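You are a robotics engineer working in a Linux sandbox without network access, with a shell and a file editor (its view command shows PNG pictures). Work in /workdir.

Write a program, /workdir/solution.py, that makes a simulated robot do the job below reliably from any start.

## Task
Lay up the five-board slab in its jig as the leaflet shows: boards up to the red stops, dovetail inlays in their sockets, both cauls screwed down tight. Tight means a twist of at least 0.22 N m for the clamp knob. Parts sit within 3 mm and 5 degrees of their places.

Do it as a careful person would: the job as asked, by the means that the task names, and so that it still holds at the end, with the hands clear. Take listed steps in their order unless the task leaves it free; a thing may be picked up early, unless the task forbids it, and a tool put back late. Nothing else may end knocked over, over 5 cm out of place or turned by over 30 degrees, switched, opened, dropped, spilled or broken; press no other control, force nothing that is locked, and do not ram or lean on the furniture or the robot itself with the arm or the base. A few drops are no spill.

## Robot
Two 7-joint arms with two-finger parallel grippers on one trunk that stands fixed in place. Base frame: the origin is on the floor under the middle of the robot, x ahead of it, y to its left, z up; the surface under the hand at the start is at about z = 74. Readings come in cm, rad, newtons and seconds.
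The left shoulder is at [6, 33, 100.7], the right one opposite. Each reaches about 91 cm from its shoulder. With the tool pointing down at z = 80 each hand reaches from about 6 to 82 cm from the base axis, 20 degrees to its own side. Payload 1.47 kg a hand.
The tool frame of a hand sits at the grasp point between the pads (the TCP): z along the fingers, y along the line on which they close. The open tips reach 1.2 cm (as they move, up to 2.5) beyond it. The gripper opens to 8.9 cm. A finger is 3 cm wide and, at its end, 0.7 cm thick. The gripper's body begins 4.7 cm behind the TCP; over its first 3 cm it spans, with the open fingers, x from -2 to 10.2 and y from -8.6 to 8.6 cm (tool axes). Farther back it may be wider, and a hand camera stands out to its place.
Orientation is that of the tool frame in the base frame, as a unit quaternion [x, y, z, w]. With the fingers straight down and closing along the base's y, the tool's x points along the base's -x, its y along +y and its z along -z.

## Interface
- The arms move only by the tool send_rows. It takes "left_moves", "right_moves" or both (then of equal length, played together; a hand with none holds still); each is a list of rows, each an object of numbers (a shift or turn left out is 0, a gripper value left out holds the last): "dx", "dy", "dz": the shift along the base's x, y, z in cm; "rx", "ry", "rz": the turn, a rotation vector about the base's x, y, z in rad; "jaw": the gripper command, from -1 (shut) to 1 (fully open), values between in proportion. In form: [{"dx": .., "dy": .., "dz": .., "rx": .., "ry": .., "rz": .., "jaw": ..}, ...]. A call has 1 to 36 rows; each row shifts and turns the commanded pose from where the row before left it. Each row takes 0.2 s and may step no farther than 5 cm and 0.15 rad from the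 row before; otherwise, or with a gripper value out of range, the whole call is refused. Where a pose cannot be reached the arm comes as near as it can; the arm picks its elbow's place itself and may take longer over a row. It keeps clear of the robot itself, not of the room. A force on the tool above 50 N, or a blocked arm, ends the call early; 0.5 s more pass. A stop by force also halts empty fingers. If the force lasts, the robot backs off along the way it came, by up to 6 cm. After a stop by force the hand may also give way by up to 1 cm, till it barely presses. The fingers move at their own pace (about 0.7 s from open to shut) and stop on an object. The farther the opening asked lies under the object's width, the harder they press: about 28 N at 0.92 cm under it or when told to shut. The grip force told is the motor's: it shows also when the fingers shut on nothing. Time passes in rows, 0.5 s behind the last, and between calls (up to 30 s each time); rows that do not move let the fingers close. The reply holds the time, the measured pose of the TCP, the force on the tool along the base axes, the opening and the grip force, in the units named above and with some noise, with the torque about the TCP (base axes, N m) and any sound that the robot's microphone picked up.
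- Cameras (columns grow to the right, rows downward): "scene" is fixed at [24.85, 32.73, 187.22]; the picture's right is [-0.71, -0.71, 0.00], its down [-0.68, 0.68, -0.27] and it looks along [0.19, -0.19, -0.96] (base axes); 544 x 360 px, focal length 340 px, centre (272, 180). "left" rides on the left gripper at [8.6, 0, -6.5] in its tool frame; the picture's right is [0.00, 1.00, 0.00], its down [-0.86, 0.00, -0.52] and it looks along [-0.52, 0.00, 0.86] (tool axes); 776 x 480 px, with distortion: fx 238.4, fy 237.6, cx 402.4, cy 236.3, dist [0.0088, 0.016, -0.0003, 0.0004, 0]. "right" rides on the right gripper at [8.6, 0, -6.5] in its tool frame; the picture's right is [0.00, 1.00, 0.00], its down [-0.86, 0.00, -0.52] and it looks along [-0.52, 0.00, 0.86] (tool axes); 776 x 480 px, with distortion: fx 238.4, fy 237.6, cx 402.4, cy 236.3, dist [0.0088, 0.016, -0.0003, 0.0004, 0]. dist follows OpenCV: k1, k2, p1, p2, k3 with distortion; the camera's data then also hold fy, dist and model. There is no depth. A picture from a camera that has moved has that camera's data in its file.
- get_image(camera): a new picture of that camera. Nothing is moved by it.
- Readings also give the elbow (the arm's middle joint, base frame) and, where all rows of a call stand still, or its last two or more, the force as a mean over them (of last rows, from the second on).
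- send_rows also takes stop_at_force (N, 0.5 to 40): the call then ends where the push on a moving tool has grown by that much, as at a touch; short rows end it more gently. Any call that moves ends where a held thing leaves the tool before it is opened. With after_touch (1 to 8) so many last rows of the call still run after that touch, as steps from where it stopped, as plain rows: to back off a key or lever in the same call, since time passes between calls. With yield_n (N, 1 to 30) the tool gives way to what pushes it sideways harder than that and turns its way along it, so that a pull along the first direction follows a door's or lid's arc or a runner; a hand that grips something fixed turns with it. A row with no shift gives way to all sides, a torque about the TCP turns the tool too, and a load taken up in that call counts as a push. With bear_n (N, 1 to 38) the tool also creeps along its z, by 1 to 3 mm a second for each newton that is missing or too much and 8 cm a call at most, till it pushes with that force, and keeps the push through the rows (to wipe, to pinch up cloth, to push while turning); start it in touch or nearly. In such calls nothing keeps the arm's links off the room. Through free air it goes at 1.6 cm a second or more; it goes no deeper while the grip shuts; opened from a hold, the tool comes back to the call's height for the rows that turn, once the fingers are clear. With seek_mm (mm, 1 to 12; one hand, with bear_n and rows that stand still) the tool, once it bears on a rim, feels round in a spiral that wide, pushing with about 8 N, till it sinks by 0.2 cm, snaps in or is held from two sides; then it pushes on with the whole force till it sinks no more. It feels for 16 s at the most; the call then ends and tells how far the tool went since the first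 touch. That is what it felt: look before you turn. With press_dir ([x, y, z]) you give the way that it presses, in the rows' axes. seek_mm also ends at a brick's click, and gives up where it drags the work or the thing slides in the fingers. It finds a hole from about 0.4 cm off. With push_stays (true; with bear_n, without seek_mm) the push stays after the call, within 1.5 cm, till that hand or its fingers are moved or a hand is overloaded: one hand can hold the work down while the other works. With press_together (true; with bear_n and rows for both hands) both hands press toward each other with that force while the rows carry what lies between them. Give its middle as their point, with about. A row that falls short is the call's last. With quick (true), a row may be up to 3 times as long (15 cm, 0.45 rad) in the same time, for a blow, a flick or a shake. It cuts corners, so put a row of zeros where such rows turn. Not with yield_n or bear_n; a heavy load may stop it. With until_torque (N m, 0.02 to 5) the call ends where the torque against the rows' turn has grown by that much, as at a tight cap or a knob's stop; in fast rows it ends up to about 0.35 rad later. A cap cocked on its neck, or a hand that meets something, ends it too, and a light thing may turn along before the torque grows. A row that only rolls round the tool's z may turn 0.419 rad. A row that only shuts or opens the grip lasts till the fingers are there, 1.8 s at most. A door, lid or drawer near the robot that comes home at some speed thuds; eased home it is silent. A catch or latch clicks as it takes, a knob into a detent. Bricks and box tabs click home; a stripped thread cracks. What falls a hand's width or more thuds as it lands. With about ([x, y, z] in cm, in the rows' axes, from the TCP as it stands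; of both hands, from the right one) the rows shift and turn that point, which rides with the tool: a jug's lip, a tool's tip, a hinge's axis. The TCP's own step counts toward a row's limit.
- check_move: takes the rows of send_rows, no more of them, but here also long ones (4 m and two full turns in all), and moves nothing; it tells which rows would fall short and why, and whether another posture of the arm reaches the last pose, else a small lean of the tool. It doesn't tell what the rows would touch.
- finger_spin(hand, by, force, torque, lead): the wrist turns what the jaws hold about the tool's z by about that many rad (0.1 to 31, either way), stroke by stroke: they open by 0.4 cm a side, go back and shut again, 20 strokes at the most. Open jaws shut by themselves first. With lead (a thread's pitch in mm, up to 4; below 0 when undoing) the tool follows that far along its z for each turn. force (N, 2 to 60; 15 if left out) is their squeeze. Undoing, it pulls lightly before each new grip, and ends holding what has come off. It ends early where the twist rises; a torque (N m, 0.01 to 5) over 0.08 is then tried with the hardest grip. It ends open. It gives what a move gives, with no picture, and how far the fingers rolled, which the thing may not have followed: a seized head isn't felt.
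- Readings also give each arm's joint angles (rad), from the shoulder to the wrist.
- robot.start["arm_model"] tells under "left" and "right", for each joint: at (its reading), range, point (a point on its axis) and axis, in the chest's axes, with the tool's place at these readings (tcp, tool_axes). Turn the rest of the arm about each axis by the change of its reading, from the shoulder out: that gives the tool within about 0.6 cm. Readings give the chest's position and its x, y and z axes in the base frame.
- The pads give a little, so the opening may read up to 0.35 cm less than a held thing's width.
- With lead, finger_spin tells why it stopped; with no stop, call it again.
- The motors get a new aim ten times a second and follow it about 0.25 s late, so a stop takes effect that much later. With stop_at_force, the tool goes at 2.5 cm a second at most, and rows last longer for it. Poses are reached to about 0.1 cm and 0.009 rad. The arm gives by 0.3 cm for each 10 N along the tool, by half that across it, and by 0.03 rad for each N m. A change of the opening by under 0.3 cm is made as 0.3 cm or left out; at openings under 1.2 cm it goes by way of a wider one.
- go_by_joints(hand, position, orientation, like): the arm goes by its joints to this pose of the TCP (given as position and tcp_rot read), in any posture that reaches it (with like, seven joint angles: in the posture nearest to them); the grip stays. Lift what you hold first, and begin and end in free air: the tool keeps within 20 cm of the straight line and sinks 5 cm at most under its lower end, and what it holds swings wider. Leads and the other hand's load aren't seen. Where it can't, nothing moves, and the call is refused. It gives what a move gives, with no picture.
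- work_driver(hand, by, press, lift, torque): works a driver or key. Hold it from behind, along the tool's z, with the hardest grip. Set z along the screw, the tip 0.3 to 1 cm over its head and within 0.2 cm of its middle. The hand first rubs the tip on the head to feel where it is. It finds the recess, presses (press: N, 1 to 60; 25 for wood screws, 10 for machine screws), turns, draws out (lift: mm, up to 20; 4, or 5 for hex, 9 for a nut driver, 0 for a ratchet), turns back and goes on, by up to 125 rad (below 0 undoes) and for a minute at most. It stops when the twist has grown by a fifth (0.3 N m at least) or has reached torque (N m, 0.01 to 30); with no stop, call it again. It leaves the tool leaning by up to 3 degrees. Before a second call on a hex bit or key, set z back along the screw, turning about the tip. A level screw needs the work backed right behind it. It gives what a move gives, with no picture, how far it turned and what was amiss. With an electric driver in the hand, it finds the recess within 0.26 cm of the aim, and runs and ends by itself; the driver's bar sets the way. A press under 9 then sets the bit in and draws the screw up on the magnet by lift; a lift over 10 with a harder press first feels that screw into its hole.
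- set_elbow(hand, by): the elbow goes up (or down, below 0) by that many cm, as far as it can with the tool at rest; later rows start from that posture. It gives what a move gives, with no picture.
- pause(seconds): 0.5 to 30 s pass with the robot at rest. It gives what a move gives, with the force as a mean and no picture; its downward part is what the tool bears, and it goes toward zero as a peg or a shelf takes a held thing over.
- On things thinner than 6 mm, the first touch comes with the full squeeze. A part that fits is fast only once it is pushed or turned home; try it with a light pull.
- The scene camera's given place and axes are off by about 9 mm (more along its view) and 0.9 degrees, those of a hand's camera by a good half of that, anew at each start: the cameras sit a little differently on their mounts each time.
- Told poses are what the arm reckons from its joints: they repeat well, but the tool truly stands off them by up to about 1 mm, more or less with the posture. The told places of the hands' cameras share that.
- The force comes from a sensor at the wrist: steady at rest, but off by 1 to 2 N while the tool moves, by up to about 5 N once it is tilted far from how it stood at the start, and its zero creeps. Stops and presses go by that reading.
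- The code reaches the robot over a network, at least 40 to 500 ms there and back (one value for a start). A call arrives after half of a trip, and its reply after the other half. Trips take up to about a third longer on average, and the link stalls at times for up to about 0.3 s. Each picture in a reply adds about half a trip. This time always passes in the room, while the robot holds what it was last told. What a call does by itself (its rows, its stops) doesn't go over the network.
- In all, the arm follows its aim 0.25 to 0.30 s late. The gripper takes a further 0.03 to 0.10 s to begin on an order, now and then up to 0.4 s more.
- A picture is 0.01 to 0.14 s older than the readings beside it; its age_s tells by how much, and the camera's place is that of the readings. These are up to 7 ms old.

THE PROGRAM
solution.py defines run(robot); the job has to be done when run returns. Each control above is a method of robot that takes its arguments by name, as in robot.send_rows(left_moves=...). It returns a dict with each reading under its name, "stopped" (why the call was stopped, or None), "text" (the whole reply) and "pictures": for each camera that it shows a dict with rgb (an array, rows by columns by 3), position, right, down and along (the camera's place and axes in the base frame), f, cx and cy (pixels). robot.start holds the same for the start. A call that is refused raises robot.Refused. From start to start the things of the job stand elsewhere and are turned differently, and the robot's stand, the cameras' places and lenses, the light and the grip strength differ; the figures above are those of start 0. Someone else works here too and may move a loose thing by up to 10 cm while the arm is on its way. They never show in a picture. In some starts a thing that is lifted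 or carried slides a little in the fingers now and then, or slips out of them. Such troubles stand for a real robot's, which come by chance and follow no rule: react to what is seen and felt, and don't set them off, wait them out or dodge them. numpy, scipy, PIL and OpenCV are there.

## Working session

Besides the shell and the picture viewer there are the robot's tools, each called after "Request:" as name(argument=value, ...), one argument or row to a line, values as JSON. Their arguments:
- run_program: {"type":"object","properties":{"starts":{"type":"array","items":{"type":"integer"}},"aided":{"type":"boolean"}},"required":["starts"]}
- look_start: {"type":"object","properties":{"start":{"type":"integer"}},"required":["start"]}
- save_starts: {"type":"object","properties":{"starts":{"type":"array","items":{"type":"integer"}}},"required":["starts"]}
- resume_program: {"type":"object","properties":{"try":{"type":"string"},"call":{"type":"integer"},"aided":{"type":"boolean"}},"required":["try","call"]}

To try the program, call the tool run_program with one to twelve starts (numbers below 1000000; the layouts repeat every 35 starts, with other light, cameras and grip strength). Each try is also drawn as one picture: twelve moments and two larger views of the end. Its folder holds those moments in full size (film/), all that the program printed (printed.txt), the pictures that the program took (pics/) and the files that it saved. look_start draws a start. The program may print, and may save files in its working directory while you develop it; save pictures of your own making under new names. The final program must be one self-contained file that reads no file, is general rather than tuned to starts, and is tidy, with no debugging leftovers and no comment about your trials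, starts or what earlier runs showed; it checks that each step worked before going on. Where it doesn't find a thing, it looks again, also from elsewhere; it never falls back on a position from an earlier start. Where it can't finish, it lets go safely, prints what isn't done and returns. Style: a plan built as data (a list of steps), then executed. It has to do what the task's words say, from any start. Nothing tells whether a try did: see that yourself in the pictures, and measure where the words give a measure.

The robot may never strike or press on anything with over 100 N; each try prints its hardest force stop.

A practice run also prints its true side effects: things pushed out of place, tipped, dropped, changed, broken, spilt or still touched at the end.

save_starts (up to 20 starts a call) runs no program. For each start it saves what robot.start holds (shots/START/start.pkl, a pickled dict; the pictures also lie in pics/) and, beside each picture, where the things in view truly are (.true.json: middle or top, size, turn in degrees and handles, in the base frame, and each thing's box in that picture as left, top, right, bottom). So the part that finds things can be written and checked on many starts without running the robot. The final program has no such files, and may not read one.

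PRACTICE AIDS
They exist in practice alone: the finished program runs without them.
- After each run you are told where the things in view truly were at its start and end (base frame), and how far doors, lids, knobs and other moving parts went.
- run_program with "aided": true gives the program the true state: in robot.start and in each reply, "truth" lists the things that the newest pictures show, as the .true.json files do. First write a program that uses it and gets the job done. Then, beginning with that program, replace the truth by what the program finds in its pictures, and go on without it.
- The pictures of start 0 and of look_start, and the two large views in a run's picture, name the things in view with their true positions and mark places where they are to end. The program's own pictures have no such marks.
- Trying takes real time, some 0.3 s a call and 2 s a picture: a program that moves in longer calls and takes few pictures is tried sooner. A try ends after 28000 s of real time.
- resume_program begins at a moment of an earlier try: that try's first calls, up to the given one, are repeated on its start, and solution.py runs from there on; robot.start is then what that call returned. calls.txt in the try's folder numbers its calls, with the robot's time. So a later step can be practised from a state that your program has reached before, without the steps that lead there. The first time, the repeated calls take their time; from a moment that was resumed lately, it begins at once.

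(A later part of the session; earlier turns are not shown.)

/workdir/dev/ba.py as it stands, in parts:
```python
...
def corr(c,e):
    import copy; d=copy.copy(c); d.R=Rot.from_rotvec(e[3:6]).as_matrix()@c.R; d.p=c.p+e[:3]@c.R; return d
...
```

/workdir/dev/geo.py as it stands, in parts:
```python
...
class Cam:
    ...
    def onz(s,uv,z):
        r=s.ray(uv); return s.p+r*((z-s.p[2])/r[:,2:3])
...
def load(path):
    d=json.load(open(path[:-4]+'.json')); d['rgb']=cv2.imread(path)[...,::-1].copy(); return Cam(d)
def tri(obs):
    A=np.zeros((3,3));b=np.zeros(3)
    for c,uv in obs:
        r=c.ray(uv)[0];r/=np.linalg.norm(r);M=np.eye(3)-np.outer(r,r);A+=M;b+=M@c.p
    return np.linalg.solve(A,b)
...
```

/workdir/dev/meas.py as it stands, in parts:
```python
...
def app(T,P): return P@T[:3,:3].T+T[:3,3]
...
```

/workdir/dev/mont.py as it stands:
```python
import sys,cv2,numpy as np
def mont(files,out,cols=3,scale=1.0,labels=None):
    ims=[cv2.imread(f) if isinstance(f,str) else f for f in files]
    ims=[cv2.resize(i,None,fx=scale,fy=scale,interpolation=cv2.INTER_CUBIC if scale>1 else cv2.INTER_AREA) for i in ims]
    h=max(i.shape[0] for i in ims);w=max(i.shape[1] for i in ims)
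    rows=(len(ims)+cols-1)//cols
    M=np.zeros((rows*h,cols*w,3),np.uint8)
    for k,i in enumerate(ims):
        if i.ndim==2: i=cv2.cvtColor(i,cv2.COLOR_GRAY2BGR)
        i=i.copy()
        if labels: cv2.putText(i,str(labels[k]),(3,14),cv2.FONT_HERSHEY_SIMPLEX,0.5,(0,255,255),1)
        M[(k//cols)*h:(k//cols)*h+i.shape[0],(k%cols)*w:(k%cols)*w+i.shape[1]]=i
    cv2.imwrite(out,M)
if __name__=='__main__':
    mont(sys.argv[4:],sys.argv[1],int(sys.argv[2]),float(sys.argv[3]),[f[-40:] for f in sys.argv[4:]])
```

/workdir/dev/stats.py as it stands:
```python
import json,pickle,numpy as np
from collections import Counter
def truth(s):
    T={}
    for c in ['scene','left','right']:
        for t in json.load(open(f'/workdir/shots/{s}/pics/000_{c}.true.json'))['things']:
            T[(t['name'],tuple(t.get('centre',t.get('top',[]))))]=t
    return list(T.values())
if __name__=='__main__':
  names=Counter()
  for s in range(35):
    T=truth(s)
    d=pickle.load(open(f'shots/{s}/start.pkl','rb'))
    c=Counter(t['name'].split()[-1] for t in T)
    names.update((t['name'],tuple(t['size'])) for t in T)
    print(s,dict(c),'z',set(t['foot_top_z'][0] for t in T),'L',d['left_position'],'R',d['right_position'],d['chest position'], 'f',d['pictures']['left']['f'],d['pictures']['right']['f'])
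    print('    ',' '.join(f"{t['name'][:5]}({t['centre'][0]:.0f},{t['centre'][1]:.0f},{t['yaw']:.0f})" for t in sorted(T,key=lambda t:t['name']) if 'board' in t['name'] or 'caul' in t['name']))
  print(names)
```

View /workdir/view/m.png

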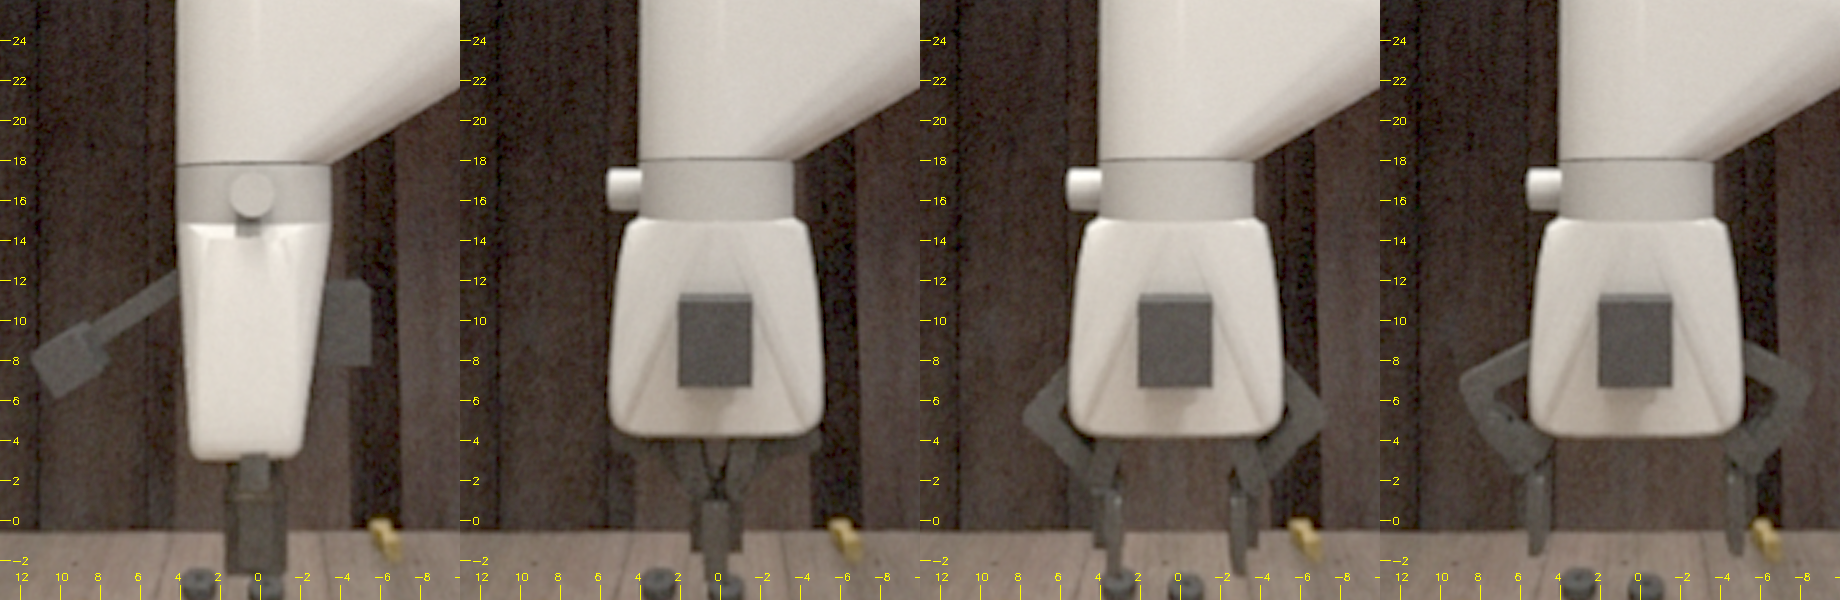

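```bash
cd /workdir
mkdir -p dev/src; cat > dev/src/a_shapes.py <<'E'
"""Lay up the five-board slab: boards, dovetail inlays, cauls, clamp knobs.

Lengths are in cm and angles in degrees unless said otherwise; a pose is a 4 x 4 matrix.
Things are found by their colour and then measured by fitting their edges to the pictures
of the hand cameras, which are first calibrated on the jig.
"""
from dataclasses import dataclass
from functools import lru_cache
from itertools import product

import cv2
import numpy as np
from scipy.optimize import least_squares
from scipy.spatial import ConvexHull
from scipy.spatial.transform import Rotation

# ---------------------------------------------------------------- poses


def pose_at(x=0.0, y=0.0, z=0.0, yaw=0.0, pitch=0.0, roll=0.0):
    pose = np.eye(4)
    pose[:3, :3] = Rotation.from_euler("ZYX", [yaw, pitch, roll], degrees=True).as_matrix()
    pose[:3, 3] = x, y, z
    return pose


def inverse(pose):
    return np.linalg.inv(pose)


def apply(pose, points):
    return np.asarray(points, float) @ pose[:3, :3].T + pose[:3, 3]


def shifted(pose, shift):
    pose = pose.copy()
    pose[:3, 3] += shift
    return pose


def raised(pose, height):
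    return shifted(pose, [0, 0, height])


def twisted(pose, twist):
    """The pose shifted by twist[:3] and turned about its own origin by twist[3:] (rad)."""
    pose = shifted(pose, twist[:3])
    pose[:3, :3] = Rotation.from_rotvec(twist[3:]).as_matrix() @ pose[:3, :3]
    return pose


def twist_between(start, end):
    turn = Rotation.from_matrix(end[:3, :3] @ start[:3, :3].T)
    return np.r_[end[:3, 3] - start[:3, 3], turn.as_rotvec()]


def distance(one, other):
    return float(np.linalg.norm(one[:3, 3] - other[:3, 3]))


def heading(pose):
    return float(np.degrees(np.arctan2(pose[1, 0], pose[0, 0])))


def slant(pose):
    return float(np.degrees(np.arccos(np.clip(pose[2, 2], -1, 1))))


def wrap(angle, period=360.0):
    return (angle + period / 2) % period - period / 2


# ---------------------------------------------------------------- shapes
# The jig's frame lies on the bench under the middle of its plate, with x toward the two red
# stops and y toward the red fence. A part's frame lies under its middle, and has the jig's
# axes once the part is in its place.

BENCH_Z = 74.0
PLATE_TOP, RAIL_TOP, STOP_TOP, STUD_TOP = 1.2, 2.95, 4.32, 8.2
STOP_X, FENCE_Y, STUD_X, RAIL_Y = 12.09, 13.01, 14.0, 10.5
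BOARD_WIDTH, BOARD_LENGTH, THICKNESS, SOCKET_DEPTH = 4.4, 26.0, 2.0, 1.0
SLAB_TOP = RAIL_TOP + THICKNESS
CAUL_TOP = SLAB_TOP + THICKNESS

# From the leaflet: the boards from the stops on, and the y of the sockets along each joint.
BOARDS = ("brown", "red", "cream", "pink", "grey")
JOINTS = ((4.4, -5.2), (-1.4,), (2.0, -6.2), (6.0, -3.0))


def rectangle(x0, x1, y0, y1):
    return [(x0, y0), (x1, y0), (x1, y1), (x0, y1)]


def polygon(radius, corners, x=0.0, y=0.0):
    angles = (np.arange(corners) + 0.5) * 2 * np.pi / corners
    return [(x + radius * np.cos(a), y + radius * np.sin(a)) for a in angles]


def prism(outline, z0, z1):
    return [(x, y, z) for x, y in outline for z in (z0, z1)]


def ring(outline, z, weight=1.0):
    return [((*a, z), (*b, z), weight) for a, b in zip(outline, outline[1:] + outline[:1])]


def wireframe(outline, z0, z1):
    uprights = [((*corner, z0), (*corner, z1), 0.5) for corner in outline]
    return ring(outline, z1) + ring(outline, z0, 0.4) + uprights


class Shape:
    """A rigid body: convex pieces for sight and clearance, and weighted points along its edges."""

    def __init__(self, pieces, edges=(), spacing=0.3):
        self.pieces = [np.unique(ConvexHull(piece).equations.round(6), axis=0) for piece in pieces]
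        self.corners = np.vstack(pieces)
        self.radius = np.linalg.norm(self.corners, axis=1).max()
        samples = []
        for start, end, weight in edges:
            run = np.subtract(end, start)
            length = np.linalg.norm(run)
            count = max(1, round(length / (spacing if length < 5 else 2 * spacing)))
            samples += [(*(start + run * (i + 0.5) / count), *(run / length), weight) for i in range(count)]
        samples = np.reshape(samples, (-1, 7))
        self.points, self.tangents, self.weights = samples[:, :3], samples[:, 3:6], samples[:, 6]

    def gap(self, pose, points):
        """How far each point lies outside the body (at least)."""
        local = apply(inverse(pose), points)
        return np.min([(local @ p[:, :3].T + p[:, 3]).max(axis=1) for p in self.pieces], axis=0)

    def hides(self, pose, points, eye, margin):
        """Which points the body, grown by the margin, hides from the eye."""
        back = inverse(pose)
        points, eye = apply(back, points), apply(back, eye)
        rays = eye - points
        miss = np.linalg.norm(np.cross(points, rays), axis=1) / np.linalg.norm(rays, axis=1)
        near = np.flatnonzero(miss < self.radius + 2 * abs(margin))
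        hidden = np.zeros(len(points), bool)
        for planes in self.pieces if len(near) else ():
            rate = planes[:, :3] @ rays[near].T + 1e-9
            crossing = (margin - planes[:, 3:] - planes[:, :3] @ points[near].T) / rate
            enter, leave = np.where(rate < 0, crossing, 0).max(axis=0), np.where(rate > 0, crossing, 1).min(axis=0)
            hidden[near] |= enter < leave
        return hidden


def jig_shape():
    blocks = [(rectangle(-15.55, 15.55, -14.57, 14.57), 0, PLATE_TOP),
              (rectangle(-10.15, 12.15, FENCE_Y, FENCE_Y + 1.27), PLATE_TOP, STOP_TOP)]
    for y in (-RAIL_Y, RAIL_Y):
        blocks += [(rectangle(-15.35, 15.35, y - 1.5, y + 1.5), PLATE_TOP, RAIL_TOP),
                   (rectangle(STOP_X, STOP_X + 1, y - 1.48, y + 1.48), RAIL_TOP, STOP_TOP)]
    studs = [(polygon(0.43, 8, x, y), RAIL_TOP, STUD_TOP) for x in (-STUD_X, STUD_X) for y in (-RAIL_Y, RAIL_Y)]
    return Shape([prism(*block) for block in blocks + studs], [e for block in blocks for e in wireframe(*block)], 0.4)


def board_shape(index):
    side, end, inner, neck, wing = 2.19, BOARD_LENGTH / 2, 0.35, 0.56, 1.06
    floor = THICKNESS - SOCKET_DEPTH
    whole = rectangle(-side, side, -end, end)
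    pieces = [prism(whole, 0, floor), prism(rectangle(-inner, inner, -end, end), 0, THICKNESS)]
    edges, outline = ring(whole, 0, 0.4), []
    for sign, joint in ((1, index - 1), (-1, index)):
        sockets = sorted(sign * y for y in JOINTS[joint]) if 0 <= joint < len(JOINTS) else []
        notches = [[(sign * x, sign * (y + dy)) for x, dy in ((side, -neck), (inner, -wing), (inner, wing), (side, neck))]
                   for y in sockets]
        flank = [(sign * side, -sign * end), *(corner for notch in notches for corner in notch), (sign * side, sign * end)]
        teeth = [(sign * inner, -sign * end), *flank, (sign * inner, sign * end)]
        pieces += [prism(teeth[i:i + 4], 0, THICKNESS) for i in range(0, len(teeth), 4)]
        edges += [edge for notch in notches for edge in ring(notch, floor, 0.4)]
        outline += flank
    return Shape(pieces, edges + ring(outline, THICKNESS), 0.25)


def inlay_shape():
    outline = [(1.8, -1.0), (1.8, 1.0), (0, 0.5), (-1.8, 1.0), (-1.8, -1.0), (0, -0.5)]
    wings = [prism([(x, -1.0), (x, 1.0), (0, 0.5), (0, -0.5)], 0, 2.4) for x in (-1.8, 1.8)]
    return Shape(wings, wireframe(outline, 0, 2.4), 0.2)


def caul_shape():
    outline = rectangle(-15.57, 15.57, -1.49, 1.49)
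    holes = [edge for x in (-STUD_X, STUD_X) for edge in ring(polygon(0.5, 16, x), THICKNESS)]
    return Shape([prism(outline, 0, THICKNESS)], wireframe(outline, 0, THICKNESS) + holes)


def knob_shape():
    outline = polygon(1.8, 8)
    return Shape([prism(outline, 0, 2.1)], wireframe(outline, 0, 2.1) + ring(polygon(0.43, 16), 2.1), 0.25)


def leaflet_shape():
    """The leaflet's stand, from the middle of its foot: the sheet leans back along x."""
    half, depth, height = 20.5, 12.0, 26.0
    sheet = [(0, -half, 0), (0, half, 0), (depth, half, height), (depth, -half, height)]
    edges = [(a, b, 1.0) for a, b in zip(sheet, sheet[1:] + sheet[:1])]
    return Shape([sheet + [(20, -half, 0), (20, half, 0)]], edges, 0.5)


@dataclass(eq=False)
class Kind:
    """A sort of thing. Its tint is (log R/G, log G/B, log brightness), less that of the bench."""
    name: str
    shape: Shape
    size: tuple
    period: float
    tint: tuple
    spread: tuple

    @property
    def small(self):
        return max(self.size) < 5


BOARD_TINTS = {"brown": ((0.09, 0.09, -0.1), (0.05, 0.045, 0.45)),
               "red": ((0.42, 0.11, 0.15), (0.1, 0.07, 0.5)),
               "cream": ((-0.12, 0.07, 0.75), (0.06, 0.06, 0.4)),
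               "pink": ((0.09, 0.0, 0.58), (0.05, 0.05, 0.3)),
               "grey": ((-0.16, -0.1, 0.58), (0.05, 0.05, 0.35))}
BOARD_KINDS = [Kind(f"{colour} board", board_shape(i), (BOARD_WIDTH, BOARD_LENGTH, THICKNESS), 360, *BOARD_TINTS[colour])
               for i, colour in enumerate(BOARDS)]
INLAY = Kind("inlay", inlay_shape(), (3.6, 2.0, 2.4), 180, (0.04, 0.62, 0.3), (0.12, 0.15, 0.7))
CAUL = Kind("caul", caul_shape(), (31.2, 3.0, THICKNESS), 180, (0.01, 0.21, 0.54), (0.05, 0.06, 0.4))
KNOB = Kind("knob", knob_shape(), (3.33, 3.33, 2.1), 45, (-0.19, -0.12, -0.7), (0.08, 0.08, 0.55))
JIG = Kind("jig", jig_shape(), (31.1, 18.0, PLATE_TOP), 360, (-0.05, 0.14, 0.45), (0.05, 0.06, 0.3))
LEAFLET = Kind("leaflet", leaflet_shape(), (20.0, 41.0, 0.0), 360, (-0.17, -0.04, 0.9), (0.07, 0.09, 0.3))


@dataclass(eq=False)
class Thing:
    kind: Kind
    pose: np.ndarray
    placed: bool = False
    failures: int = 0


# ---------------------------------------------------------------- the hand

MAX_OPENING = 8.88
CAMERA_SEAT = np.array([8.63, 0.0, -6.46])


def tip_reach(opening):
    """How far the finger tips stand beyond the TCP: they swing on links as the jaws move."""
    return float(np.sqrt(5.47 ** 2 - (opening / 2 - 0.9) ** 2) - 3.0)


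@lru_cache(maxsize=None)
def hand_shape(opening):
    """What the hand's own camera sees of the hand, in the tool frame."""
    tip, pad = tip_reach(opening), opening / 2
    pieces = [prism(rectangle(-2.7, 2.7, -5.4, 5.4), -15, -4.4)]
    for side in (-1, 1):
        finger = [(pad, tip), (pad + 0.75, tip), (pad + 1.25, tip - 1), (pad + 1.25, tip - 4), (pad, tip - 4)]
        link = [(pad - 0.4, tip - 3.9), (pad + 1.6, tip - 3.4), (pad + 5, tip - 7), (pad - 0.4, tip - 7)]
        pieces += [[(x, side * y, z) for y, z in outline for x in (-half, half)]
                   for outline, half in ((finger, 1.5), (link, 1.3))]
    return Shape(pieces)


E
cat > dev/src/b_vision.py <<'E'
# ---------------------------------------------------------------- pictures

# How far a measured pose may be off in each of its six directions before the fit (cm, rad).
LYING = np.array([1.0, 1.0, 0.03, 0.002, 0.002, 0.5])
FREE = np.array([1.0, 1.0, 1.0, 0.1, 0.1, 0.5])
ARM_ERROR = np.array([0.03, 0.03, 0.03, 0.001, 0.001, 0.001])


def tints_of(rgb):
    logs = np.log(rgb + 1.0)
    return np.stack([logs[..., 0] - logs[..., 1], logs[..., 1] - logs[..., 2], np.log(rgb.mean(axis=-1) + 1)], axis=-1)


@dataclass
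class Fit:
    """A pose measured in one view, with the share of the edges that were in sight and that matched."""
    pose: np.ndarray
    seen: float = 0.0
    support: float = 0.0
    information: np.ndarray = None


class View:
    """One picture of a hand camera. The mount is the correction of the camera's told pose."""

    def __init__(self, picture, tool, opening, mount=None, bench_tint=None):
        self.rgb = np.asarray(picture["rgb"], np.float32)
        self.focal = np.array([picture["f"], picture["fy"]])
        self.centre = np.array([picture["cx"], picture["cy"]])
        self.distortion = picture["dist"]
        self.told = pose_at(*picture["position"])
        axes = np.transpose([picture["right"], picture["down"], picture["along"]])
        self.told[:3, :3] = Rotation.from_matrix(axes).as_matrix()
        self.camera = self.told if mount is None else self.told @ mount
        self.eye = self.camera[:3, 3]
        self.tool, self.hand = tool, hand_shape(round(opening, 1))
        self.hand_margin = 0.9 if mount is None else 0.15
        self.bench_tint = self.commonest_tint() if bench_tint is None else bench_tint

    def project(self, points):
        local = (points - self.eye) @ self.camera[:3, :3]
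        depth = np.maximum(local[:, 2], 0.01)
        x, y = np.clip(local[:, 0] / depth, -4, 4), np.clip(local[:, 1] / depth, -4, 4)
        k1, k2, p1, p2, k3 = self.distortion
        r2 = x * x + y * y
        gain = 1 + r2 * (k1 + r2 * (k2 + r2 * k3))
        bent = np.c_[x * gain + 2 * p1 * x * y + p2 * (r2 + 2 * x * x), y * gain + p1 * (r2 + 2 * y * y) + 2 * p2 * x * y]
        return bent * self.focal + self.centre

    def sees(self, points, others=()):
        """Which points lie in the picture, hidden neither by the hand nor by the other things."""
        pixels = self.project(points)
        seen = ((pixels > 4) & (pixels < np.array(self.rgb.shape[1::-1]) - 5)).all(axis=1)
        seen[seen] = ~self.hand.hides(self.tool, points[seen], self.eye, self.hand_margin)
        for other in others:
            seen[seen] = ~other.kind.shape.hides(other.pose, points[seen], self.eye, -0.05)
        return seen

    def colours(self, pixels):
        pixels = pixels.astype(np.float32)
        return cv2.remap(self.rgb, pixels[..., 0], pixels[..., 1], cv2.INTER_CUBIC, borderMode=cv2.BORDER_REPLICATE)

    def plan_view(self, middle, half, cell):
        """A level square about a point, as a grid of points and the tints that the picture has there."""
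        steps = np.arange(-half, half + cell / 2, cell)
        grid = np.stack(np.meshgrid(steps, steps, [0.0], indexing="ij"), axis=-1)[:, :, 0] + middle
        rgb = self.colours(self.project(grid.reshape(-1, 3)).reshape(len(steps), -1, 2))
        return grid, tints_of(cv2.GaussianBlur(np.clip(rgb, 0, 255), (0, 0), 0.7))

    def commonest_tint(self):
        grid, tints = self.plan_view([60, self.eye[1], BENCH_Z], 45, 1.0)
        tints = tints[self.sees(grid.reshape(-1, 3)).reshape(grid.shape[:2]) & (abs(grid[..., 0] - 60) < 18)]
        mode = np.median(tints, axis=0)
        for _ in range(10):
            weights = np.exp(-0.5 * (((tints - mode) / [0.05, 0.05, 0.3]) ** 2).sum(axis=1)) + 1e-12
            mode = weights @ tints / weights.sum()
        return mode

    def likeness(self, kind, tints):
        return np.exp(-0.25 * (((tints - self.bench_tint - kind.tint) / kind.spread) ** 2).sum(axis=-1) ** 1.5)


class EdgeScan:
    """The picture's contrast along short lines across each visible edge point of a shape."""

    def __init__(self, view, shape, pose, others, span):
        points = apply(pose, shape.points)
        facing = ~shape.hides(pose, points, view.eye, -0.02)
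        self.chosen = np.flatnonzero(facing)[view.sees(points[facing], others)]
        self.weights = shape.weights[self.chosen]
        self.seen = self.weights.sum() / max(shape.weights[facing].sum(), 1)
        if len(self.chosen) < 8:
            self.seen = 0.0
            return
        self.points = points = points[self.chosen]
        pixels = view.project(points)
        slopes = np.stack([view.project(points + 0.01 * axis) - pixels for axis in np.eye(3)], axis=2) / 0.01
        along = np.einsum("nij,nj->ni", slopes, shape.tangents[self.chosen] @ pose[:3, :3].T)
        along /= np.linalg.norm(along, axis=1, keepdims=True) + 1e-9
        across = np.c_[-along[:, 1], along[:, 0]]
        pull = np.einsum("ni,nij->nj", across, slopes)
        self.jacobian = np.c_[pull, np.cross(points - pose[:3, 3], pull)]
        reach = int(min(60, 3 + (abs(self.jacobian @ span.T)).sum(axis=1).max()))
        offsets = np.arange(-2 * reach - 2, 2 * reach + 3) / 2
        lines = pixels[:, None] + offsets[:, None] * across[:, None]
        rgb = np.mean([view.colours(lines + k * along[:, None]) for k in (-1.2, 0, 1.2)], axis=0)
        self.offsets = offsets[2:-2]
        self.contrast = np.linalg.norm(rgb[:, 4:] + rgb[:, 3:-1] - rgb[:, 1:-3] - rgb[:, :-4], axis=2) / 3
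        self.strength = self.contrast ** 2 / (self.contrast ** 2 + (3 + 0.05 * rgb[:, 2:-2].mean(axis=2)) ** 2)

    def vote(self, twists):
        """The twist that lays the edges on the most contrast."""
        crest = self.contrast / (cv2.dilate(self.contrast, np.ones((1, 5))) + 1e-6)
        columns = np.rint(2 * (self.jacobian @ twists.T - self.offsets[0])).astype(int)
        votes = np.take_along_axis(self.strength * crest, np.clip(columns, 0, len(self.offsets) - 1), axis=1)
        return twists[np.argmax(self.weights @ votes)]

    def nearest_edges(self):
        """For each line, how far off the nearest good edge lies (pixels) and how clear it is."""
        before, here, after = self.contrast[:, :-2], self.contrast[:, 1:-1], self.contrast[:, 2:]
        peaks = (here >= before) & (here > after)
        best = np.argmax(peaks * np.sqrt(here) * np.exp(-0.5 * (self.offsets[1:-1] / 1.5) ** 2), axis=1)
        at = np.arange(len(best)), best
        fine = 0.25 * (before[at] - after[at]) / np.minimum(before[at] - 2 * here[at] + after[at], -1e-6)
        return self.offsets[best + 1] + np.clip(fine, -0.25, 0.25), peaks[at] * self.strength[:, 1:-1][at]


def search_span(x=0.0, y=0.0, z=0.0, roll=0.0, pitch=0.0, yaw=0.0):
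    return np.r_[x, y, z, np.radians([roll, pitch, yaw])]


def fit_edges(view, shape, pose, span=None, slack=LYING, others=(), axes=None, focus=None):
    """Fit a shape to a picture: a grid search within the span, then robust least squares.

    Span and slack are taken along the given axes (the base's by default). With a focus, the
    edges near that point count most.
    """
    frame = np.kron(np.eye(2), np.eye(3) if axes is None else axes)
    for shrink in (1.0, 0.3) if span is not None else ():
        ways = np.diag(span * shrink)[span > 0] @ frame.T
        scan = EdgeScan(view, shape, pose, others, ways)
        if not scan.seen:
            return Fit(pose)
        steps = np.linspace(-1, 1, 13 if len(ways) <= 3 else 7)
        pose = twisted(pose, scan.vote(np.array(list(product(steps, repeat=len(ways)))) @ ways))
    start, prior = pose, frame @ np.diag(slack ** -2.0) @ frame.T
    for scale in (1.2, 0.7, 0.5):
        scan = EdgeScan(view, shape, pose, others, np.zeros((1, 6)))
        if not scan.seen:
            return Fit(pose)
        offsets, clarity = scan.nearest_edges()
        nearness = 1.0 if focus is None else 1 / (1 + (np.linalg.norm(scan.points - focus, axis=1) / 4) ** 2)
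        step, so_far = np.zeros(6), twist_between(start, pose)
        for _ in range(4):
            misses = offsets - scan.jacobian @ step
            weights = scan.weights * clarity * nearness / (1 + (misses / scale) ** 2) ** 2
            information = scan.jacobian.T @ (weights[:, None] * scan.jacobian) + prior
            step = np.linalg.solve(information, scan.jacobian.T @ (weights * offsets) - prior @ so_far)
        pose = twisted(pose, step)
    matched = clarity * (abs(offsets - scan.jacobian @ step) < 0.8)
    return Fit(pose, scan.seen, np.average(matched, weights=scan.weights ** 2), information)


def colour_peaks(view, kind, level, others, middle=None, half=50.0):
    """Rough poses at which a patch of the kind's colour and size lies at the given level."""
    cell = 0.25 if kind.small else 0.4
    middle = view.eye if middle is None else middle
    grid, tints = view.plan_view([*middle[:2], level + kind.size[2] * (0.6 if kind.small else 1)], half, cell)
    like = view.likeness(kind, tints).astype(np.float32)
    coloured = like > 0.05
    like[coloured] *= view.sees(grid[coloured], others)
    size = np.array([2.6, 2.6] if kind.small else kind.size[:2]) / 2
    rim = 2.2 if kind.small else 1.2
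    steps = np.arange(-int((np.hypot(*size) + rim) / cell), int((np.hypot(*size) + rim) / cell) + 1) * cell
    spots = np.stack(np.meshgrid(steps, steps, indexing="ij"), axis=-1)
    yaws = [0] if kind.small else range(-90, 90, 4)
    scores = []
    for yaw in yaws:
        outside = (abs(spots @ pose_at(yaw=yaw)[:2, :2]) - size).max(axis=2)
        body, border = outside < 0, (outside > rim - 1) & (outside < rim)
        kernel = body / body.sum() - 0.7 * border / border.sum()
        scores.append(cv2.filter2D(like, -1, kernel.astype(np.float32), borderType=cv2.BORDER_CONSTANT))
    score, turn = np.max(scores, axis=0), np.argmax(scores, axis=0)
    peaks = []
    while len(peaks) < (12 if kind.small else 3) and score.max() > 0.17:
        at = np.unravel_index(np.argmax(score), score.shape)
        peaks.append(pose_at(*grid[at][:2], level, yaws[turn[at]]))
        score[(abs(apply(inverse(peaks[-1]), grid)[..., :2]) < size + 1.3).all(axis=2)] = 0
    return peaks


def colour_match(view, kind, pose, others=()):
    """How much of the thing's top has its colour."""
    long = np.argmax(kind.size[:2])
    spots = np.zeros((24, 3))
    spots[:, long], spots[:, 2] = np.linspace(-0.42, 0.42, 24) * kind.size[long], kind.size[2]
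    spots = apply(pose, spots)
    spots = spots[view.sees(spots, others)]
    if not len(spots):
        return 0.0
    rgb = np.clip(view.colours(view.project(spots)[None])[0], 0, 255)
    return float(view.likeness(kind, np.median(tints_of(rgb), axis=0)))


def measure(view, kind, rough, others=()):
    """The best fit of a thing that lies flat near a rough pose, whichever way round it is."""
    if kind.small:
        turns, span = np.arange(0, kind.period, 22.5), search_span(0.9, 0.9, yaw=12)
    else:
        turns, span = np.arange(0, kind.period, 180), search_span(1.0, 1.0, yaw=3.5)
    fits = [fit_edges(view, kind.shape, rough @ pose_at(yaw=turn), span, others=others) for turn in turns]
    return max(fits, key=lambda fit: fit.support)


def detect(view, kind, level, others=(), middle=None, half=50.0):
    """All things of a kind that the view shows lying flat at the given level, the clearest first."""
    fits = [measure(view, kind, rough, others) for rough in colour_peaks(view, kind, level, others, middle, half)]
    found = []
    for fit in sorted(fits, key=lambda fit: -fit.support):
        if (fit.support > 0.42 and fit.seen > 0.55 and colour_match(view, kind, fit.pose, others) > 0.15
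                and all(kind.shape.gap(other.pose, [fit.pose[:3, 3]])[0] > 0.5 for other in found)):
            found.append(fit)
    return found


def find_jig(view, rough=None):
    """The jig's pose in all six directions, as a camera that is not calibrated yet sees it."""
    guesses = [rough] if rough is not None else [
        peak @ pose_at(yaw=turn) for peak in colour_peaks(view, JIG, BENCH_Z, ())[:2] for turn in (0, 180)]
    fits = [fit_edges(view, JIG.shape, raised(guess, height), search_span(1.8, 1.8, yaw=3), FREE)
            for guess in guesses for height in (-0.8, 0, 0.8)]
    best = max(fits, key=lambda fit: fit.support, default=None)
    if best is None or best.support < 0.4 or best.seen < 0.3:
        return None
    return fit_edges(view, JIG.shape, best.pose, slack=FREE)


def find_leaflet(view, level):
    """The leaflet's stand, from the near edge of its pale sheet."""
    grid, tints = view.plan_view([*view.eye[:2], level], 70, 0.5)
    pale = view.likeness(LEAFLET, tints) > 0.3
    pale[pale] = view.sees(grid[pale])
    count, labels, stats, _ = cv2.connectedComponentsWithStats(cv2.morphologyEx(pale.astype(np.uint8), cv2.MORPH_OPEN, np.ones((2, 2))))
    if count < 2:
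        return None
    sheet = labels == 1 + np.argmax(stats[1:, cv2.CC_STAT_AREA])
    spots = grid[sheet]
    feet = []
    for yaw in range(-30, 31, 2):
        turned = apply(pose_at(yaw=-yaw), spots)
        foot = turned[turned[:, 0] < np.percentile(turned[:, 0], 0.3) + 1.5]
        feet.append((len(foot), yaw, foot[:, 0].min(), foot[:, 1].min(), foot[:, 1].max()))
    _, yaw, front, right, left = max(feet)
    half = LEAFLET.size[1] / 2
    fits = [fit_edges(view, LEAFLET.shape, pose_at(yaw=yaw) @ pose_at(front, y, level), search_span(2, 2.5, yaw=4))
            for y in (right + half, left - half)]
    best = max(fits, key=lambda fit: fit.support)
    return best if best.support > 0.4 else None


def solve_mount(sightings, bench_z):
    """The camera's mount and the jig's pose that best explain (view, fit) pairs and the felt bench height."""
    def misfit(unknowns):
        mount, jig = twisted(np.eye(4), unknowns[:6]), twisted(level_jig, np.r_[unknowns[6:9], 0, 0, unknowns[9]])
        errors = [scale @ twist_between(fit.pose, view.camera @ inverse(view.told @ mount) @ jig)
                  for (view, fit), scale in zip(sightings, scales)]
        return np.r_[np.concatenate(errors), (jig[2, 3] - bench_z) / 0.02, unknowns[:6] / FREE]

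    first = sightings[0][1].pose
    level_jig = pose_at(*first[:2, 3], bench_z, heading(first))
    scales = [np.linalg.cholesky(np.linalg.inv(np.linalg.inv(fit.information) + np.diag(ARM_ERROR ** 2))).T
              for _, fit in sightings]
    solution = least_squares(misfit, np.zeros(10), loss="soft_l1", f_scale=2, x_scale=np.r_[FREE, 1, 1, 1, 0.1])
    jig = twisted(level_jig, np.r_[solution.x[6:9], 0, 0, solution.x[9]])
    return twisted(np.eye(4), solution.x[:6]), jig, float(np.sqrt(np.mean(solution.fun ** 2)))


E
cd dev; cat > t1.py <<'E'
import pickle,time,sys
exec(open('src/a_shapes.py').read()+open('src/b_vision.py').read())
from stats import truth
def sview(s,h):
    d=pickle.load(open(f'../shots/{s}/start.pkl','rb'));T=pose_at(*d[h+'_position']);T[:3,:3]=Rotation.from_quat(d[h+'_tcp_rot']).as_matrix()
    return View(d['pictures'][h],T,8.88)
if __name__=='__main__':
  J={}
  for s in range(35):
    o=[]
    for h in('left','right'):
        v=sview(s,h);t=time.time();f=find_jig(v)
        if f is None: o.append('none');continue
        lev=pose_at(*f.pose[:2,3],74,heading(f.pose));J.setdefault(s,{})[h]=(lev,lev@inverse(f.pose)@v.camera)
        o.append(f"({f.pose[0,3]:.1f},{f.pose[1,3]:.1f},{heading(f.pose):.1f}) s{f.support:.2f}")
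    print(s,*o)
  pickle.dump(J,open('jigs.pkl','wb'))
E
export OMP_NUM_THREADS=1 OPENBLAS_NUM_THREADS=1; time python3 t1.py
```

```text
0 (44.7,9.3,0.3) s0.82 (44.8,9.8,-0.0) s0.90
1 (46.3,10.1,0.0) s0.82 (45.7,10.0,0.0) s0.88
2 (61.0,0.0,-0.4) s0.83 (52.4,0.9,-90.1) s0.48
3 (60.5,5.1,-0.3) s0.80 (53.8,-0.2,-90.4) s0.43
4 (40.5,-4.5,0.5) s0.86 (40.0,-5.1,-0.3) s0.86
5 (54.9,14.1,-0.4) s0.80 (55.5,14.9,0.0) s0.90
6 (55.2,5.5,0.6) s0.79 (55.5,4.8,-0.2) s0.91
7 (50.1,9.5,0.2) s0.86 (50.3,10.4,-0.0) s0.90
8 (40.7,15.0,0.4) s0.83 (40.6,14.7,0.1) s0.88
9 (60.2,10.4,0.1) s0.87 (53.5,5.6,-88.6) s0.42
10 (55.6,-1.0,-0.2) s0.73 (57.3,-0.4,-0.0) s0.70
11 (55.7,-0.3,-0.0) s0.79 (56.2,0.1,0.0) s0.90
12 (60.6,10.3,-0.2) s0.69 (53.9,3.8,89.4) s0.41
13 none (62.2,14.1,-1.0) s0.72
14 (55.1,10.3,-0.1) s0.84 (55.6,10.1,0.0) s0.93
15 (55.9,0.3,-0.3) s0.79 (55.7,0.1,0.4) s0.91
16 (50.6,5.2,0.4) s0.85 (50.4,5.3,-0.0) s0.86
17 (60.5,5.5,0.2) s0.86 none
18 (60.3,9.6,-0.0) s0.88 (52.1,3.3,-89.4) s0.43
19 (55.1,5.0,-0.7) s0.88 (50.4,4.7,-0.0) s0.70
20 none (52.6,8.5,-90.7) s0.43
21 (49.6,0.5,0.4) s0.79 (50.1,0.0,0.4) s0.91
22 (55.7,-0.7,-0.4) s0.79 (54.4,-0.3,-0.3) s0.90
23 (59.6,4.3,-0.0) s0.82 none
24 (60.8,-4.7,0.1) s0.78 (63.8,-4.4,0.1) s0.63
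25 (55.1,-0.4,-0.4) s0.79 (54.3,-0.2,0.1) s0.89
26 (42.5,-5.3,-0.5) s0.65 (40.2,-5.3,-0.9) s0.94
27 none (54.4,14.9,-0.5) s0.69
28 (56.1,10.5,0.4) s0.85 none
29 (60.6,14.6,0.0) s0.77 none
30 (60.3,5.1,-0.2) s0.85 (53.4,-0.5,-90.3) s0.42
31 (50.5,-0.2,-0.4) s0.84 (50.3,-0.4,180.0) s0.72
32 (49.3,-0.5,0.3) s0.88 (50.2,-0.7,-0.5) s0.90
33 (55.2,4.9,0.2) s0.77 (56.1,4.7,-0.1) s0.92
34 (60.1,15.0,-0.4) s0.87 none
real	0m50.773s
user	0m48.307s
sys	0m2.296s
```

```bash
cd /workdir/dev; export OMP_NUM_THREADS=1 OPENBLAS_NUM_THREADS=1; cat > meas4.py <<'E'
from meas import *
import glob
*_,eL,eR=pickle.load(open('cal0.pkl','rb'))
C=[corr(load(f),eL) for f in sorted(glob.glob('../runs/004_start0/pics/*left.png'))[:11]]
c=C[1];f=lambda u,v:(775.5-u/2,479.5-v/2)
B=c.onz([f(356,759),f(1181,812)],74);print(B,np.linalg.norm(B[0]-B[1]))
g=lambda u,v:(775.5-(100+u/0.9),479.5-(60+v/0.9))
tl=tri([(C[2],g(179,46)),(C[3],g(560-504,41))]);bl=tri([(C[6],g(170,657-378)),(C[7],g(554-504,661-378)),(c,f(356,759))]);print(tl,bl)
m=B.mean(0);d=B[0]-B[1];yaw=np.degrees(np.arctan2(d[1],d[0]))-90
q=app(np.linalg.inv(pose(*m,yaw)),tl);print(m,yaw,q)
def leaf(half,dep,h,z0):
    s=[(0,-half,z0),(0,half,z0),(dep,half,h),(dep,-half,h)];return list(zip(s,s[1:]+s[:1])),[]
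fit(leaf,dict(half=np.linalg.norm(d)/2,dep=q[0],h=q[2],z0=0),[(c,(*m,yaw)) for c in C],ranges=(10,6,3,2))
E
python3 meas4.py
```

```text
[[71.12855315 43.25618704 74.        ]
 [68.64232508  0.43414334 74.        ]] 42.89415760279346
[ 85.93437291  42.1006467  100.56381451] [71.12002339 43.04514198 74.21058762]
[69.88543911 21.84516519 74.        ] -3.3228361790197027 [14.84790548 21.15165502 26.56381451]
{'half': 21.399, 'dep': 15.23, 'h': 26.6, 'z0': 0.055} med 0.071 n 1250 mean pose corr [-0.067  0.037  0.     0.     0.    -0.001] sd [0.081 0.1   0.022 0.001 0.    0.003]
```

```bash
cd /workdir/dev; export OMP_NUM_THREADS=1 OPENBLAS_NUM_THREADS=1; sed -i 's/half, depth, height = 20.5, 12.0, 26.0/half, depth, height = 21.4, 15.25, 26.6/; s/(20.0, 41.0, 0.0)/(20.0, 42.8, 0.0)/' src/a_shapes.py
cat > t2.py <<'E'
from t1 import *
from mont import mont
J=pickle.load(open('jigs.pkl','rb'));ims=[];LF={}
for s in range(35):
    v=sview(s,'left')
    if 'left' in J[s]: j=J[s]['left'][0]
    else: j=pose_at(60.5,15,74)
    j=pose_at(round((j[0,3]-.5)/5)*5+.47,round(j[1,3]/5)*5,74)
    f=find_jig(v,j);v.camera=j@inverse(f.pose)@v.camera;v.eye=v.camera[:3,3]
    t=time.time();lf=find_leaflet(v,74);o=[f'J({j[0,3]:.0f},{j[1,3]:.0f})'];oth=[Thing(JIG,j)]
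    if lf:
        o.append(f"leaf({lf.pose[0,3]-j[0,3]:.1f},{lf.pose[1,3]-j[1,3]:.1f},{heading(lf.pose):.0f}) {lf.support:.2f}");oth.append(Thing(LEAFLET,lf.pose))
        a,b=np.meshgrid(np.arange(-6,-20,-.1),np.arange(14,0,-.1));P=apply(lf.pose,np.stack([b*.497,a,b*.868],-1).reshape(-1,3))
        ims.append(np.clip(v.colours(v.project(P).reshape(140,140,2)),0,255).astype(np.uint8)[...,::-1])
    LF[s]=(j,lf.pose if lf else None)
    T=truth(s)
    for k in BOARD_KINDS+[CAUL,INLAY,KNOB]:
        F=detect(v,k,74,oth,[60,10],60);tt=[t for t in T if k.name.split()[0] in t['name'].split()]
        for f in F:
            t_=min(tt,key=lambda t:np.linalg.norm(t['centre'][:2]-f.pose[:2,3]));e=np.linalg.norm(t_['centre'][:2]-f.pose[:2,3]);a=wrap(heading(f.pose)-t_['yaw']-90,k.period)
            if k is not KNOB and (e>1.2 or abs(a)>12): o.append(f'BAD {k.name[:3]} e{e:.1f} a{a:.0f} s{f.support:.2f}')
        o.append(k.name[:2]+':'+(f'{len(F)}' if len(F)!=1 else f'{F[0].support:.2f}'[1:]))
    print(s,*o,f'{time.time()-t:.0f}s')
pickle.dump(LF,open('lf.pkl','wb'))
mont(ims,'../view/m.png',12)
E
time python3 t2.py
```

```text
0 J(45,10) leaf(24.5,15.1,-3) 0.99 br:.77 re:.90 cr:0 pi:.94 BAD gre e29.0 a2 s0.58 gr:2 ca:2 BAD inl e2.8 a10 s0.54 BAD inl e1.5 a78 s0.50 BAD inl e1.4 a-81 s0.46 in:6 kn:.83 4s
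1 J(45,10) leaf(28.0,-1.7,-1) 0.99 br:.82 re:.89 cr:.98 pi:0 gr:.97 ca:2 in:6 kn:4 4s
2 J(60,0) leaf(26.7,-1.1,4) 0.99 br:.85 BAD red e12.3 a179 s0.50 re:.50 cr:.95 pi:0 BAD gre e37.7 a1 s0.69 gr:2 BAD cau e3.4 a0 s0.70 BAD cau e6.6 a0 s0.70 ca:2 in:6 kn:0 3s
3 J(60,5) leaf(-2.0,35.8,-0) 0.58 br:.85 re:0 cr:.93 pi:0 BAD gre e37.1 a-3 s0.46 gr:2 BAD cau e6.2 a0 s0.65 ca:2 in:5 kn:2 4s
4 J(40,-5) leaf(24.2,-0.1,5) 0.99 br:.74 re:.87 cr:0 BAD pin e9.3 a180 s0.47 pi:.47 gr:.94 BAD cau e12.0 a0 s0.50 BAD cau e15.4 a5 s0.43 ca:3 in:3 kn:2 3s
5 J(55,15) leaf(25.6,5.3,0) 0.99 br:.78 re:0 cr:.98 pi:0 BAD gre e30.8 a-4 s0.65 gr:2 BAD cau e7.0 a-0 s0.70 ca:2 in:4 kn:3 3s
6 J(55,5) leaf(17.7,-2.6,0) 0.93 br:.78 re:.90 cr:.93 pi:0 gr:.95 ca:2 in:6 kn:3 4s
7 J(50,10) leaf(26.5,-4.7,-4) 0.94 br:.80 re:0 cr:.98 pi:0 BAD gre e15.0 a180 s0.51 gr:2 ca:2 in:3 kn:3 3s
8 J(40,15) leaf(27.7,-1.0,0) 0.86 br:.79 re:.85 cr:0 pi:0 gr:.95 BAD cau e17.6 a-0 s0.53 ca:3 in:3 kn:2 3s
9 J(60,10) leaf(-15.7,21.9,1) 0.58 br:0 re:0 BAD cre e1.3 a-0 s0.52 cr:.52 pi:0 gr:0 BAD cau e8.7 a-0 s0.56 ca:.56 BAD inl e2.8 a8 s0.53 in:5 kn:2 3s
10 J(55,0) leaf(27.1,-1.2,-4) 0.98 br:.71 re:0 cr:.96 pi:0 BAD gre e35.7 a-8 s0.60 gr:2 BAD cau e2.3 a-0 s0.76 ca:2 in:4 kn:.83 3s
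11 J(55,0) leaf(25.6,-1.4,2) 0.99 br:.72 BAD red e10.9 a180 s0.43 re:.43 BAD cre e15.3 a-179 s0.42 cr:2 pi:0 gr:.93 ca:2 BAD inl e2.6 a-62 s0.44 in:5 kn:2 4s
12 J(60,10) leaf(23.0,-0.7,1) 0.98 BAD bro e1.7 a0 s0.54 br:.54 re:0 cr:.71 pi:0 BAD gre e32.8 a2 s0.55 gr:.55 BAD cau e3.5 a0 s0.66 BAD cau e10.5 a-0 s0.50 ca:2 BAD inl e1.4 a-3 s0.82 BAD inl e1.4 a-1 s0.76 BAD inl e2.7 a-10 s0.52 BAD inl e1.0 a-13 s0.52 in:8 kn:2 3s
13 J(60,15) BAD bro e52.3 a84 s0.47 br:.47 re:0 cr:0 pi:0 BAD gre e16.3 a179 s0.75 BAD gre e58.4 a79 s0.46 BAD gre e34.9 a-177 s0.43 gr:3 ca:0 in:5 kn:3 2s
14 J(55,10) leaf(26.9,2.9,-1) 0.91 br:.80 re:.89 cr:.93 pi:0 BAD gre e33.1 a-3 s0.61 gr:2 BAD cau e5.2 a-0 s0.62 ca:2 in:4 kn:4 3s
15 J(55,0) leaf(26.9,9.3,3) 0.99 br:.77 BAD red e3.1 a179 s0.68 re:.68 cr:.94 BAD pin e9.3 a-180 s0.57 pi:.57 BAD gre e29.1 a-0 s0.64 gr:2 ca:.97 in:5 kn:3 3s
16 J(50,5) leaf(-1.4,41.0,2) 0.54 br:.74 re:0 cr:.98 pi:0 gr:.60 ca:2 BAD inl e3.7 a12 s0.52 in:4 kn:3 3s
17 J(60,5) leaf(25.1,-1.3,-0) 0.99 br:.78 BAD red e9.7 a-1 s0.54 re:.54 BAD cre e15.2 a-1 s0.45 cr:2 BAD pin e4.6 a-179 s0.52 pi:.52 BAD gre e15.3 a-179 s0.47 gr:2 BAD cau e6.4 a0 s0.68 BAD cau e8.8 a5 s0.52 ca:2 BAD inl e1.4 a6 s0.50 BAD inl e2.5 a-67 s0.50 in:7 kn:5 3s
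18 J(60,10) leaf(26.2,1.4,2) 0.99 br:.75 BAD red e3.0 a180 s0.56 re:.56 cr:.95 pi:.94 BAD gre e31.5 a7 s0.66 gr:2 BAD cau e7.5 a-0 s0.63 BAD cau e16.2 a-0 s0.52 ca:3 BAD inl e3.9 a-1 s0.51 BAD inl e2.6 a-85 s0.45 in:6 kn:.89 4s
19 J(55,5) leaf(24.6,10.4,-3) 0.99 br:.76 BAD red e7.0 a180 s0.49 re:.49 cr:.94 pi:0 BAD gre e28.9 a-4 s0.63 BAD gre e15.3 a179 s0.50 gr:3 ca:2 BAD inl e2.6 a-7 s0.55 in:4 kn:4 4s
20 J(60,15) br:0 re:0 cr:0 pi:0 BAD gre e43.2 a174 s0.49 BAD gre e33.3 a174 s0.48 gr:2 ca:0 in:4 kn:3 2s
21 J(50,0) leaf(26.6,12.8,-5) 0.99 br:.84 re:.88 cr:.95 BAD pin e9.3 a-180 s0.61 pi:.61 BAD gre e30.0 a-8 s0.69 gr:2 BAD cau e16.6 a-0 s0.53 ca:3 BAD inl e3.1 a1 s0.44 in:4 kn:3 3s
22 J(55,0) leaf(-1.9,42.6,3) 0.46 br:.69 re:0 cr:.92 pi:0 gr:0 ca:2 in:4 kn:3 4s
23 J(60,5) leaf(27.2,0.2,4) 0.99 br:.83 re:0 cr:.96 pi:0 BAD gre e34.5 a3 s0.56 BAD gre e15.3 a-180 s0.48 gr:3 ca:0 BAD inl e2.8 a56 s0.54 in:5 kn:2 3s
24 J(60,-5) leaf(26.8,6.8,-1) 0.95 br:.72 re:0 cr:.92 pi:0 gr:.94 BAD cau e7.4 a-0 s0.60 BAD cau e16.6 a0 s0.50 ca:3 BAD inl e1.9 a68 s0.49 in:5 kn:4 4s
25 J(55,0) leaf(25.4,0.7,-1) 0.99 br:.84 re:0 BAD cre e14.0 a-180 s0.45 cr:2 pi:0 BAD gre e31.5 a-1 s0.59 gr:2 BAD cau e4.6 a-1 s0.66 ca:2 BAD inl e4.3 a-1 s0.42 in:3 kn:2 3s
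26 J(40,-5) leaf(27.0,-2.0,0) 0.95 br:.72 re:.86 cr:0 pi:.96 gr:.94 BAD cau e2.2 a0 s0.78 BAD cau e4.2 a0 s0.64 ca:2 in:3 kn:2 4s
27 J(60,15) BAD bro e43.1 a-99 s0.49 BAD bro e50.7 a0 s0.48 BAD bro e49.5 a-89 s0.43 br:3 re:0 cr:0 pi:0 BAD gre e67.3 a74 s0.54 BAD gre e55.7 a-104 s0.50 BAD gre e46.8 a83 s0.44 gr:3 ca:0 in:2 kn:8 2s
28 J(55,10) leaf(26.4,2.1,4) 0.99 br:.75 re:0 cr:.86 BAD pin e1.7 a-180 s0.59 pi:.59 BAD gre e32.2 a2 s0.63 gr:2 BAD cau e5.1 a0 s0.65 ca:2 in:5 kn:2 4s
29 J(60,15) leaf(28.1,10.8,-0) 0.98 br:.70 re:0 cr:.93 pi:0 BAD gre e32.8 a2 s0.55 BAD gre e44.2 a3 s0.51 gr:3 BAD cau e6.9 a-1 s0.65 BAD cau e10.3 a-0 s0.61 ca:2 in:4 kn:3 4s
30 J(60,5) leaf(27.0,3.9,1) 0.96 br:.78 re:0 BAD cre e14.2 a-180 s0.50 cr:2 pi:0 BAD gre e35.9 a3 s0.56 gr:2 BAD cau e8.0 a-1 s0.59 ca:.59 BAD inl e2.7 a37 s0.44 in:6 kn:3 3s
31 J(50,0) leaf(27.4,0.3,-0) 0.99 br:.78 BAD red e10.7 a-180 s0.45 re:.45 cr:.93 pi:0 BAD gre e34.5 a-177 s0.49 gr:2 BAD cau e3.2 a-0 s0.70 BAD cau e9.9 a6 s0.55 ca:2 in:3 kn:5 3s
32 J(50,0) leaf(26.4,0.8,1) 0.99 br:.76 re:.89 cr:.94 pi:0 BAD gre e32.5 a-9 s0.69 BAD gre e15.2 a180 s0.50 gr:3 BAD cau e2.1 a0 s0.77 ca:2 in:5 kn:2 4s
33 J(55,5) leaf(25.9,-1.2,3) 0.99 br:.72 BAD red e4.8 a180 s0.44 re:.44 cr:.94 BAD pin e8.3 a1 s0.54 pi:.54 BAD gre e34.2 a2 s0.59 BAD gre e15.3 a-180 s0.43 gr:3 BAD cau e6.0 a0 s0.69 BAD cau e10.6 a-1 s0.48 ca:2 in:6 kn:2 3s
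34 J(60,15) leaf(0.1,22.9,2) 0.63 br:.80 re:0 cr:.95 pi:0 gr:.66 BAD cau e1.9 a-0 s0.83 ca:2 BAD inl e2.5 a-65 s0.59 BAD inl e3.7 a51 s0.54 BAD inl e1.7 a7 s0.49 BAD inl e2.3 a8 s0.45 in:9 kn:2 4s
real	2m3.956s
user	2m0.505s
sys	0m2.184s
```

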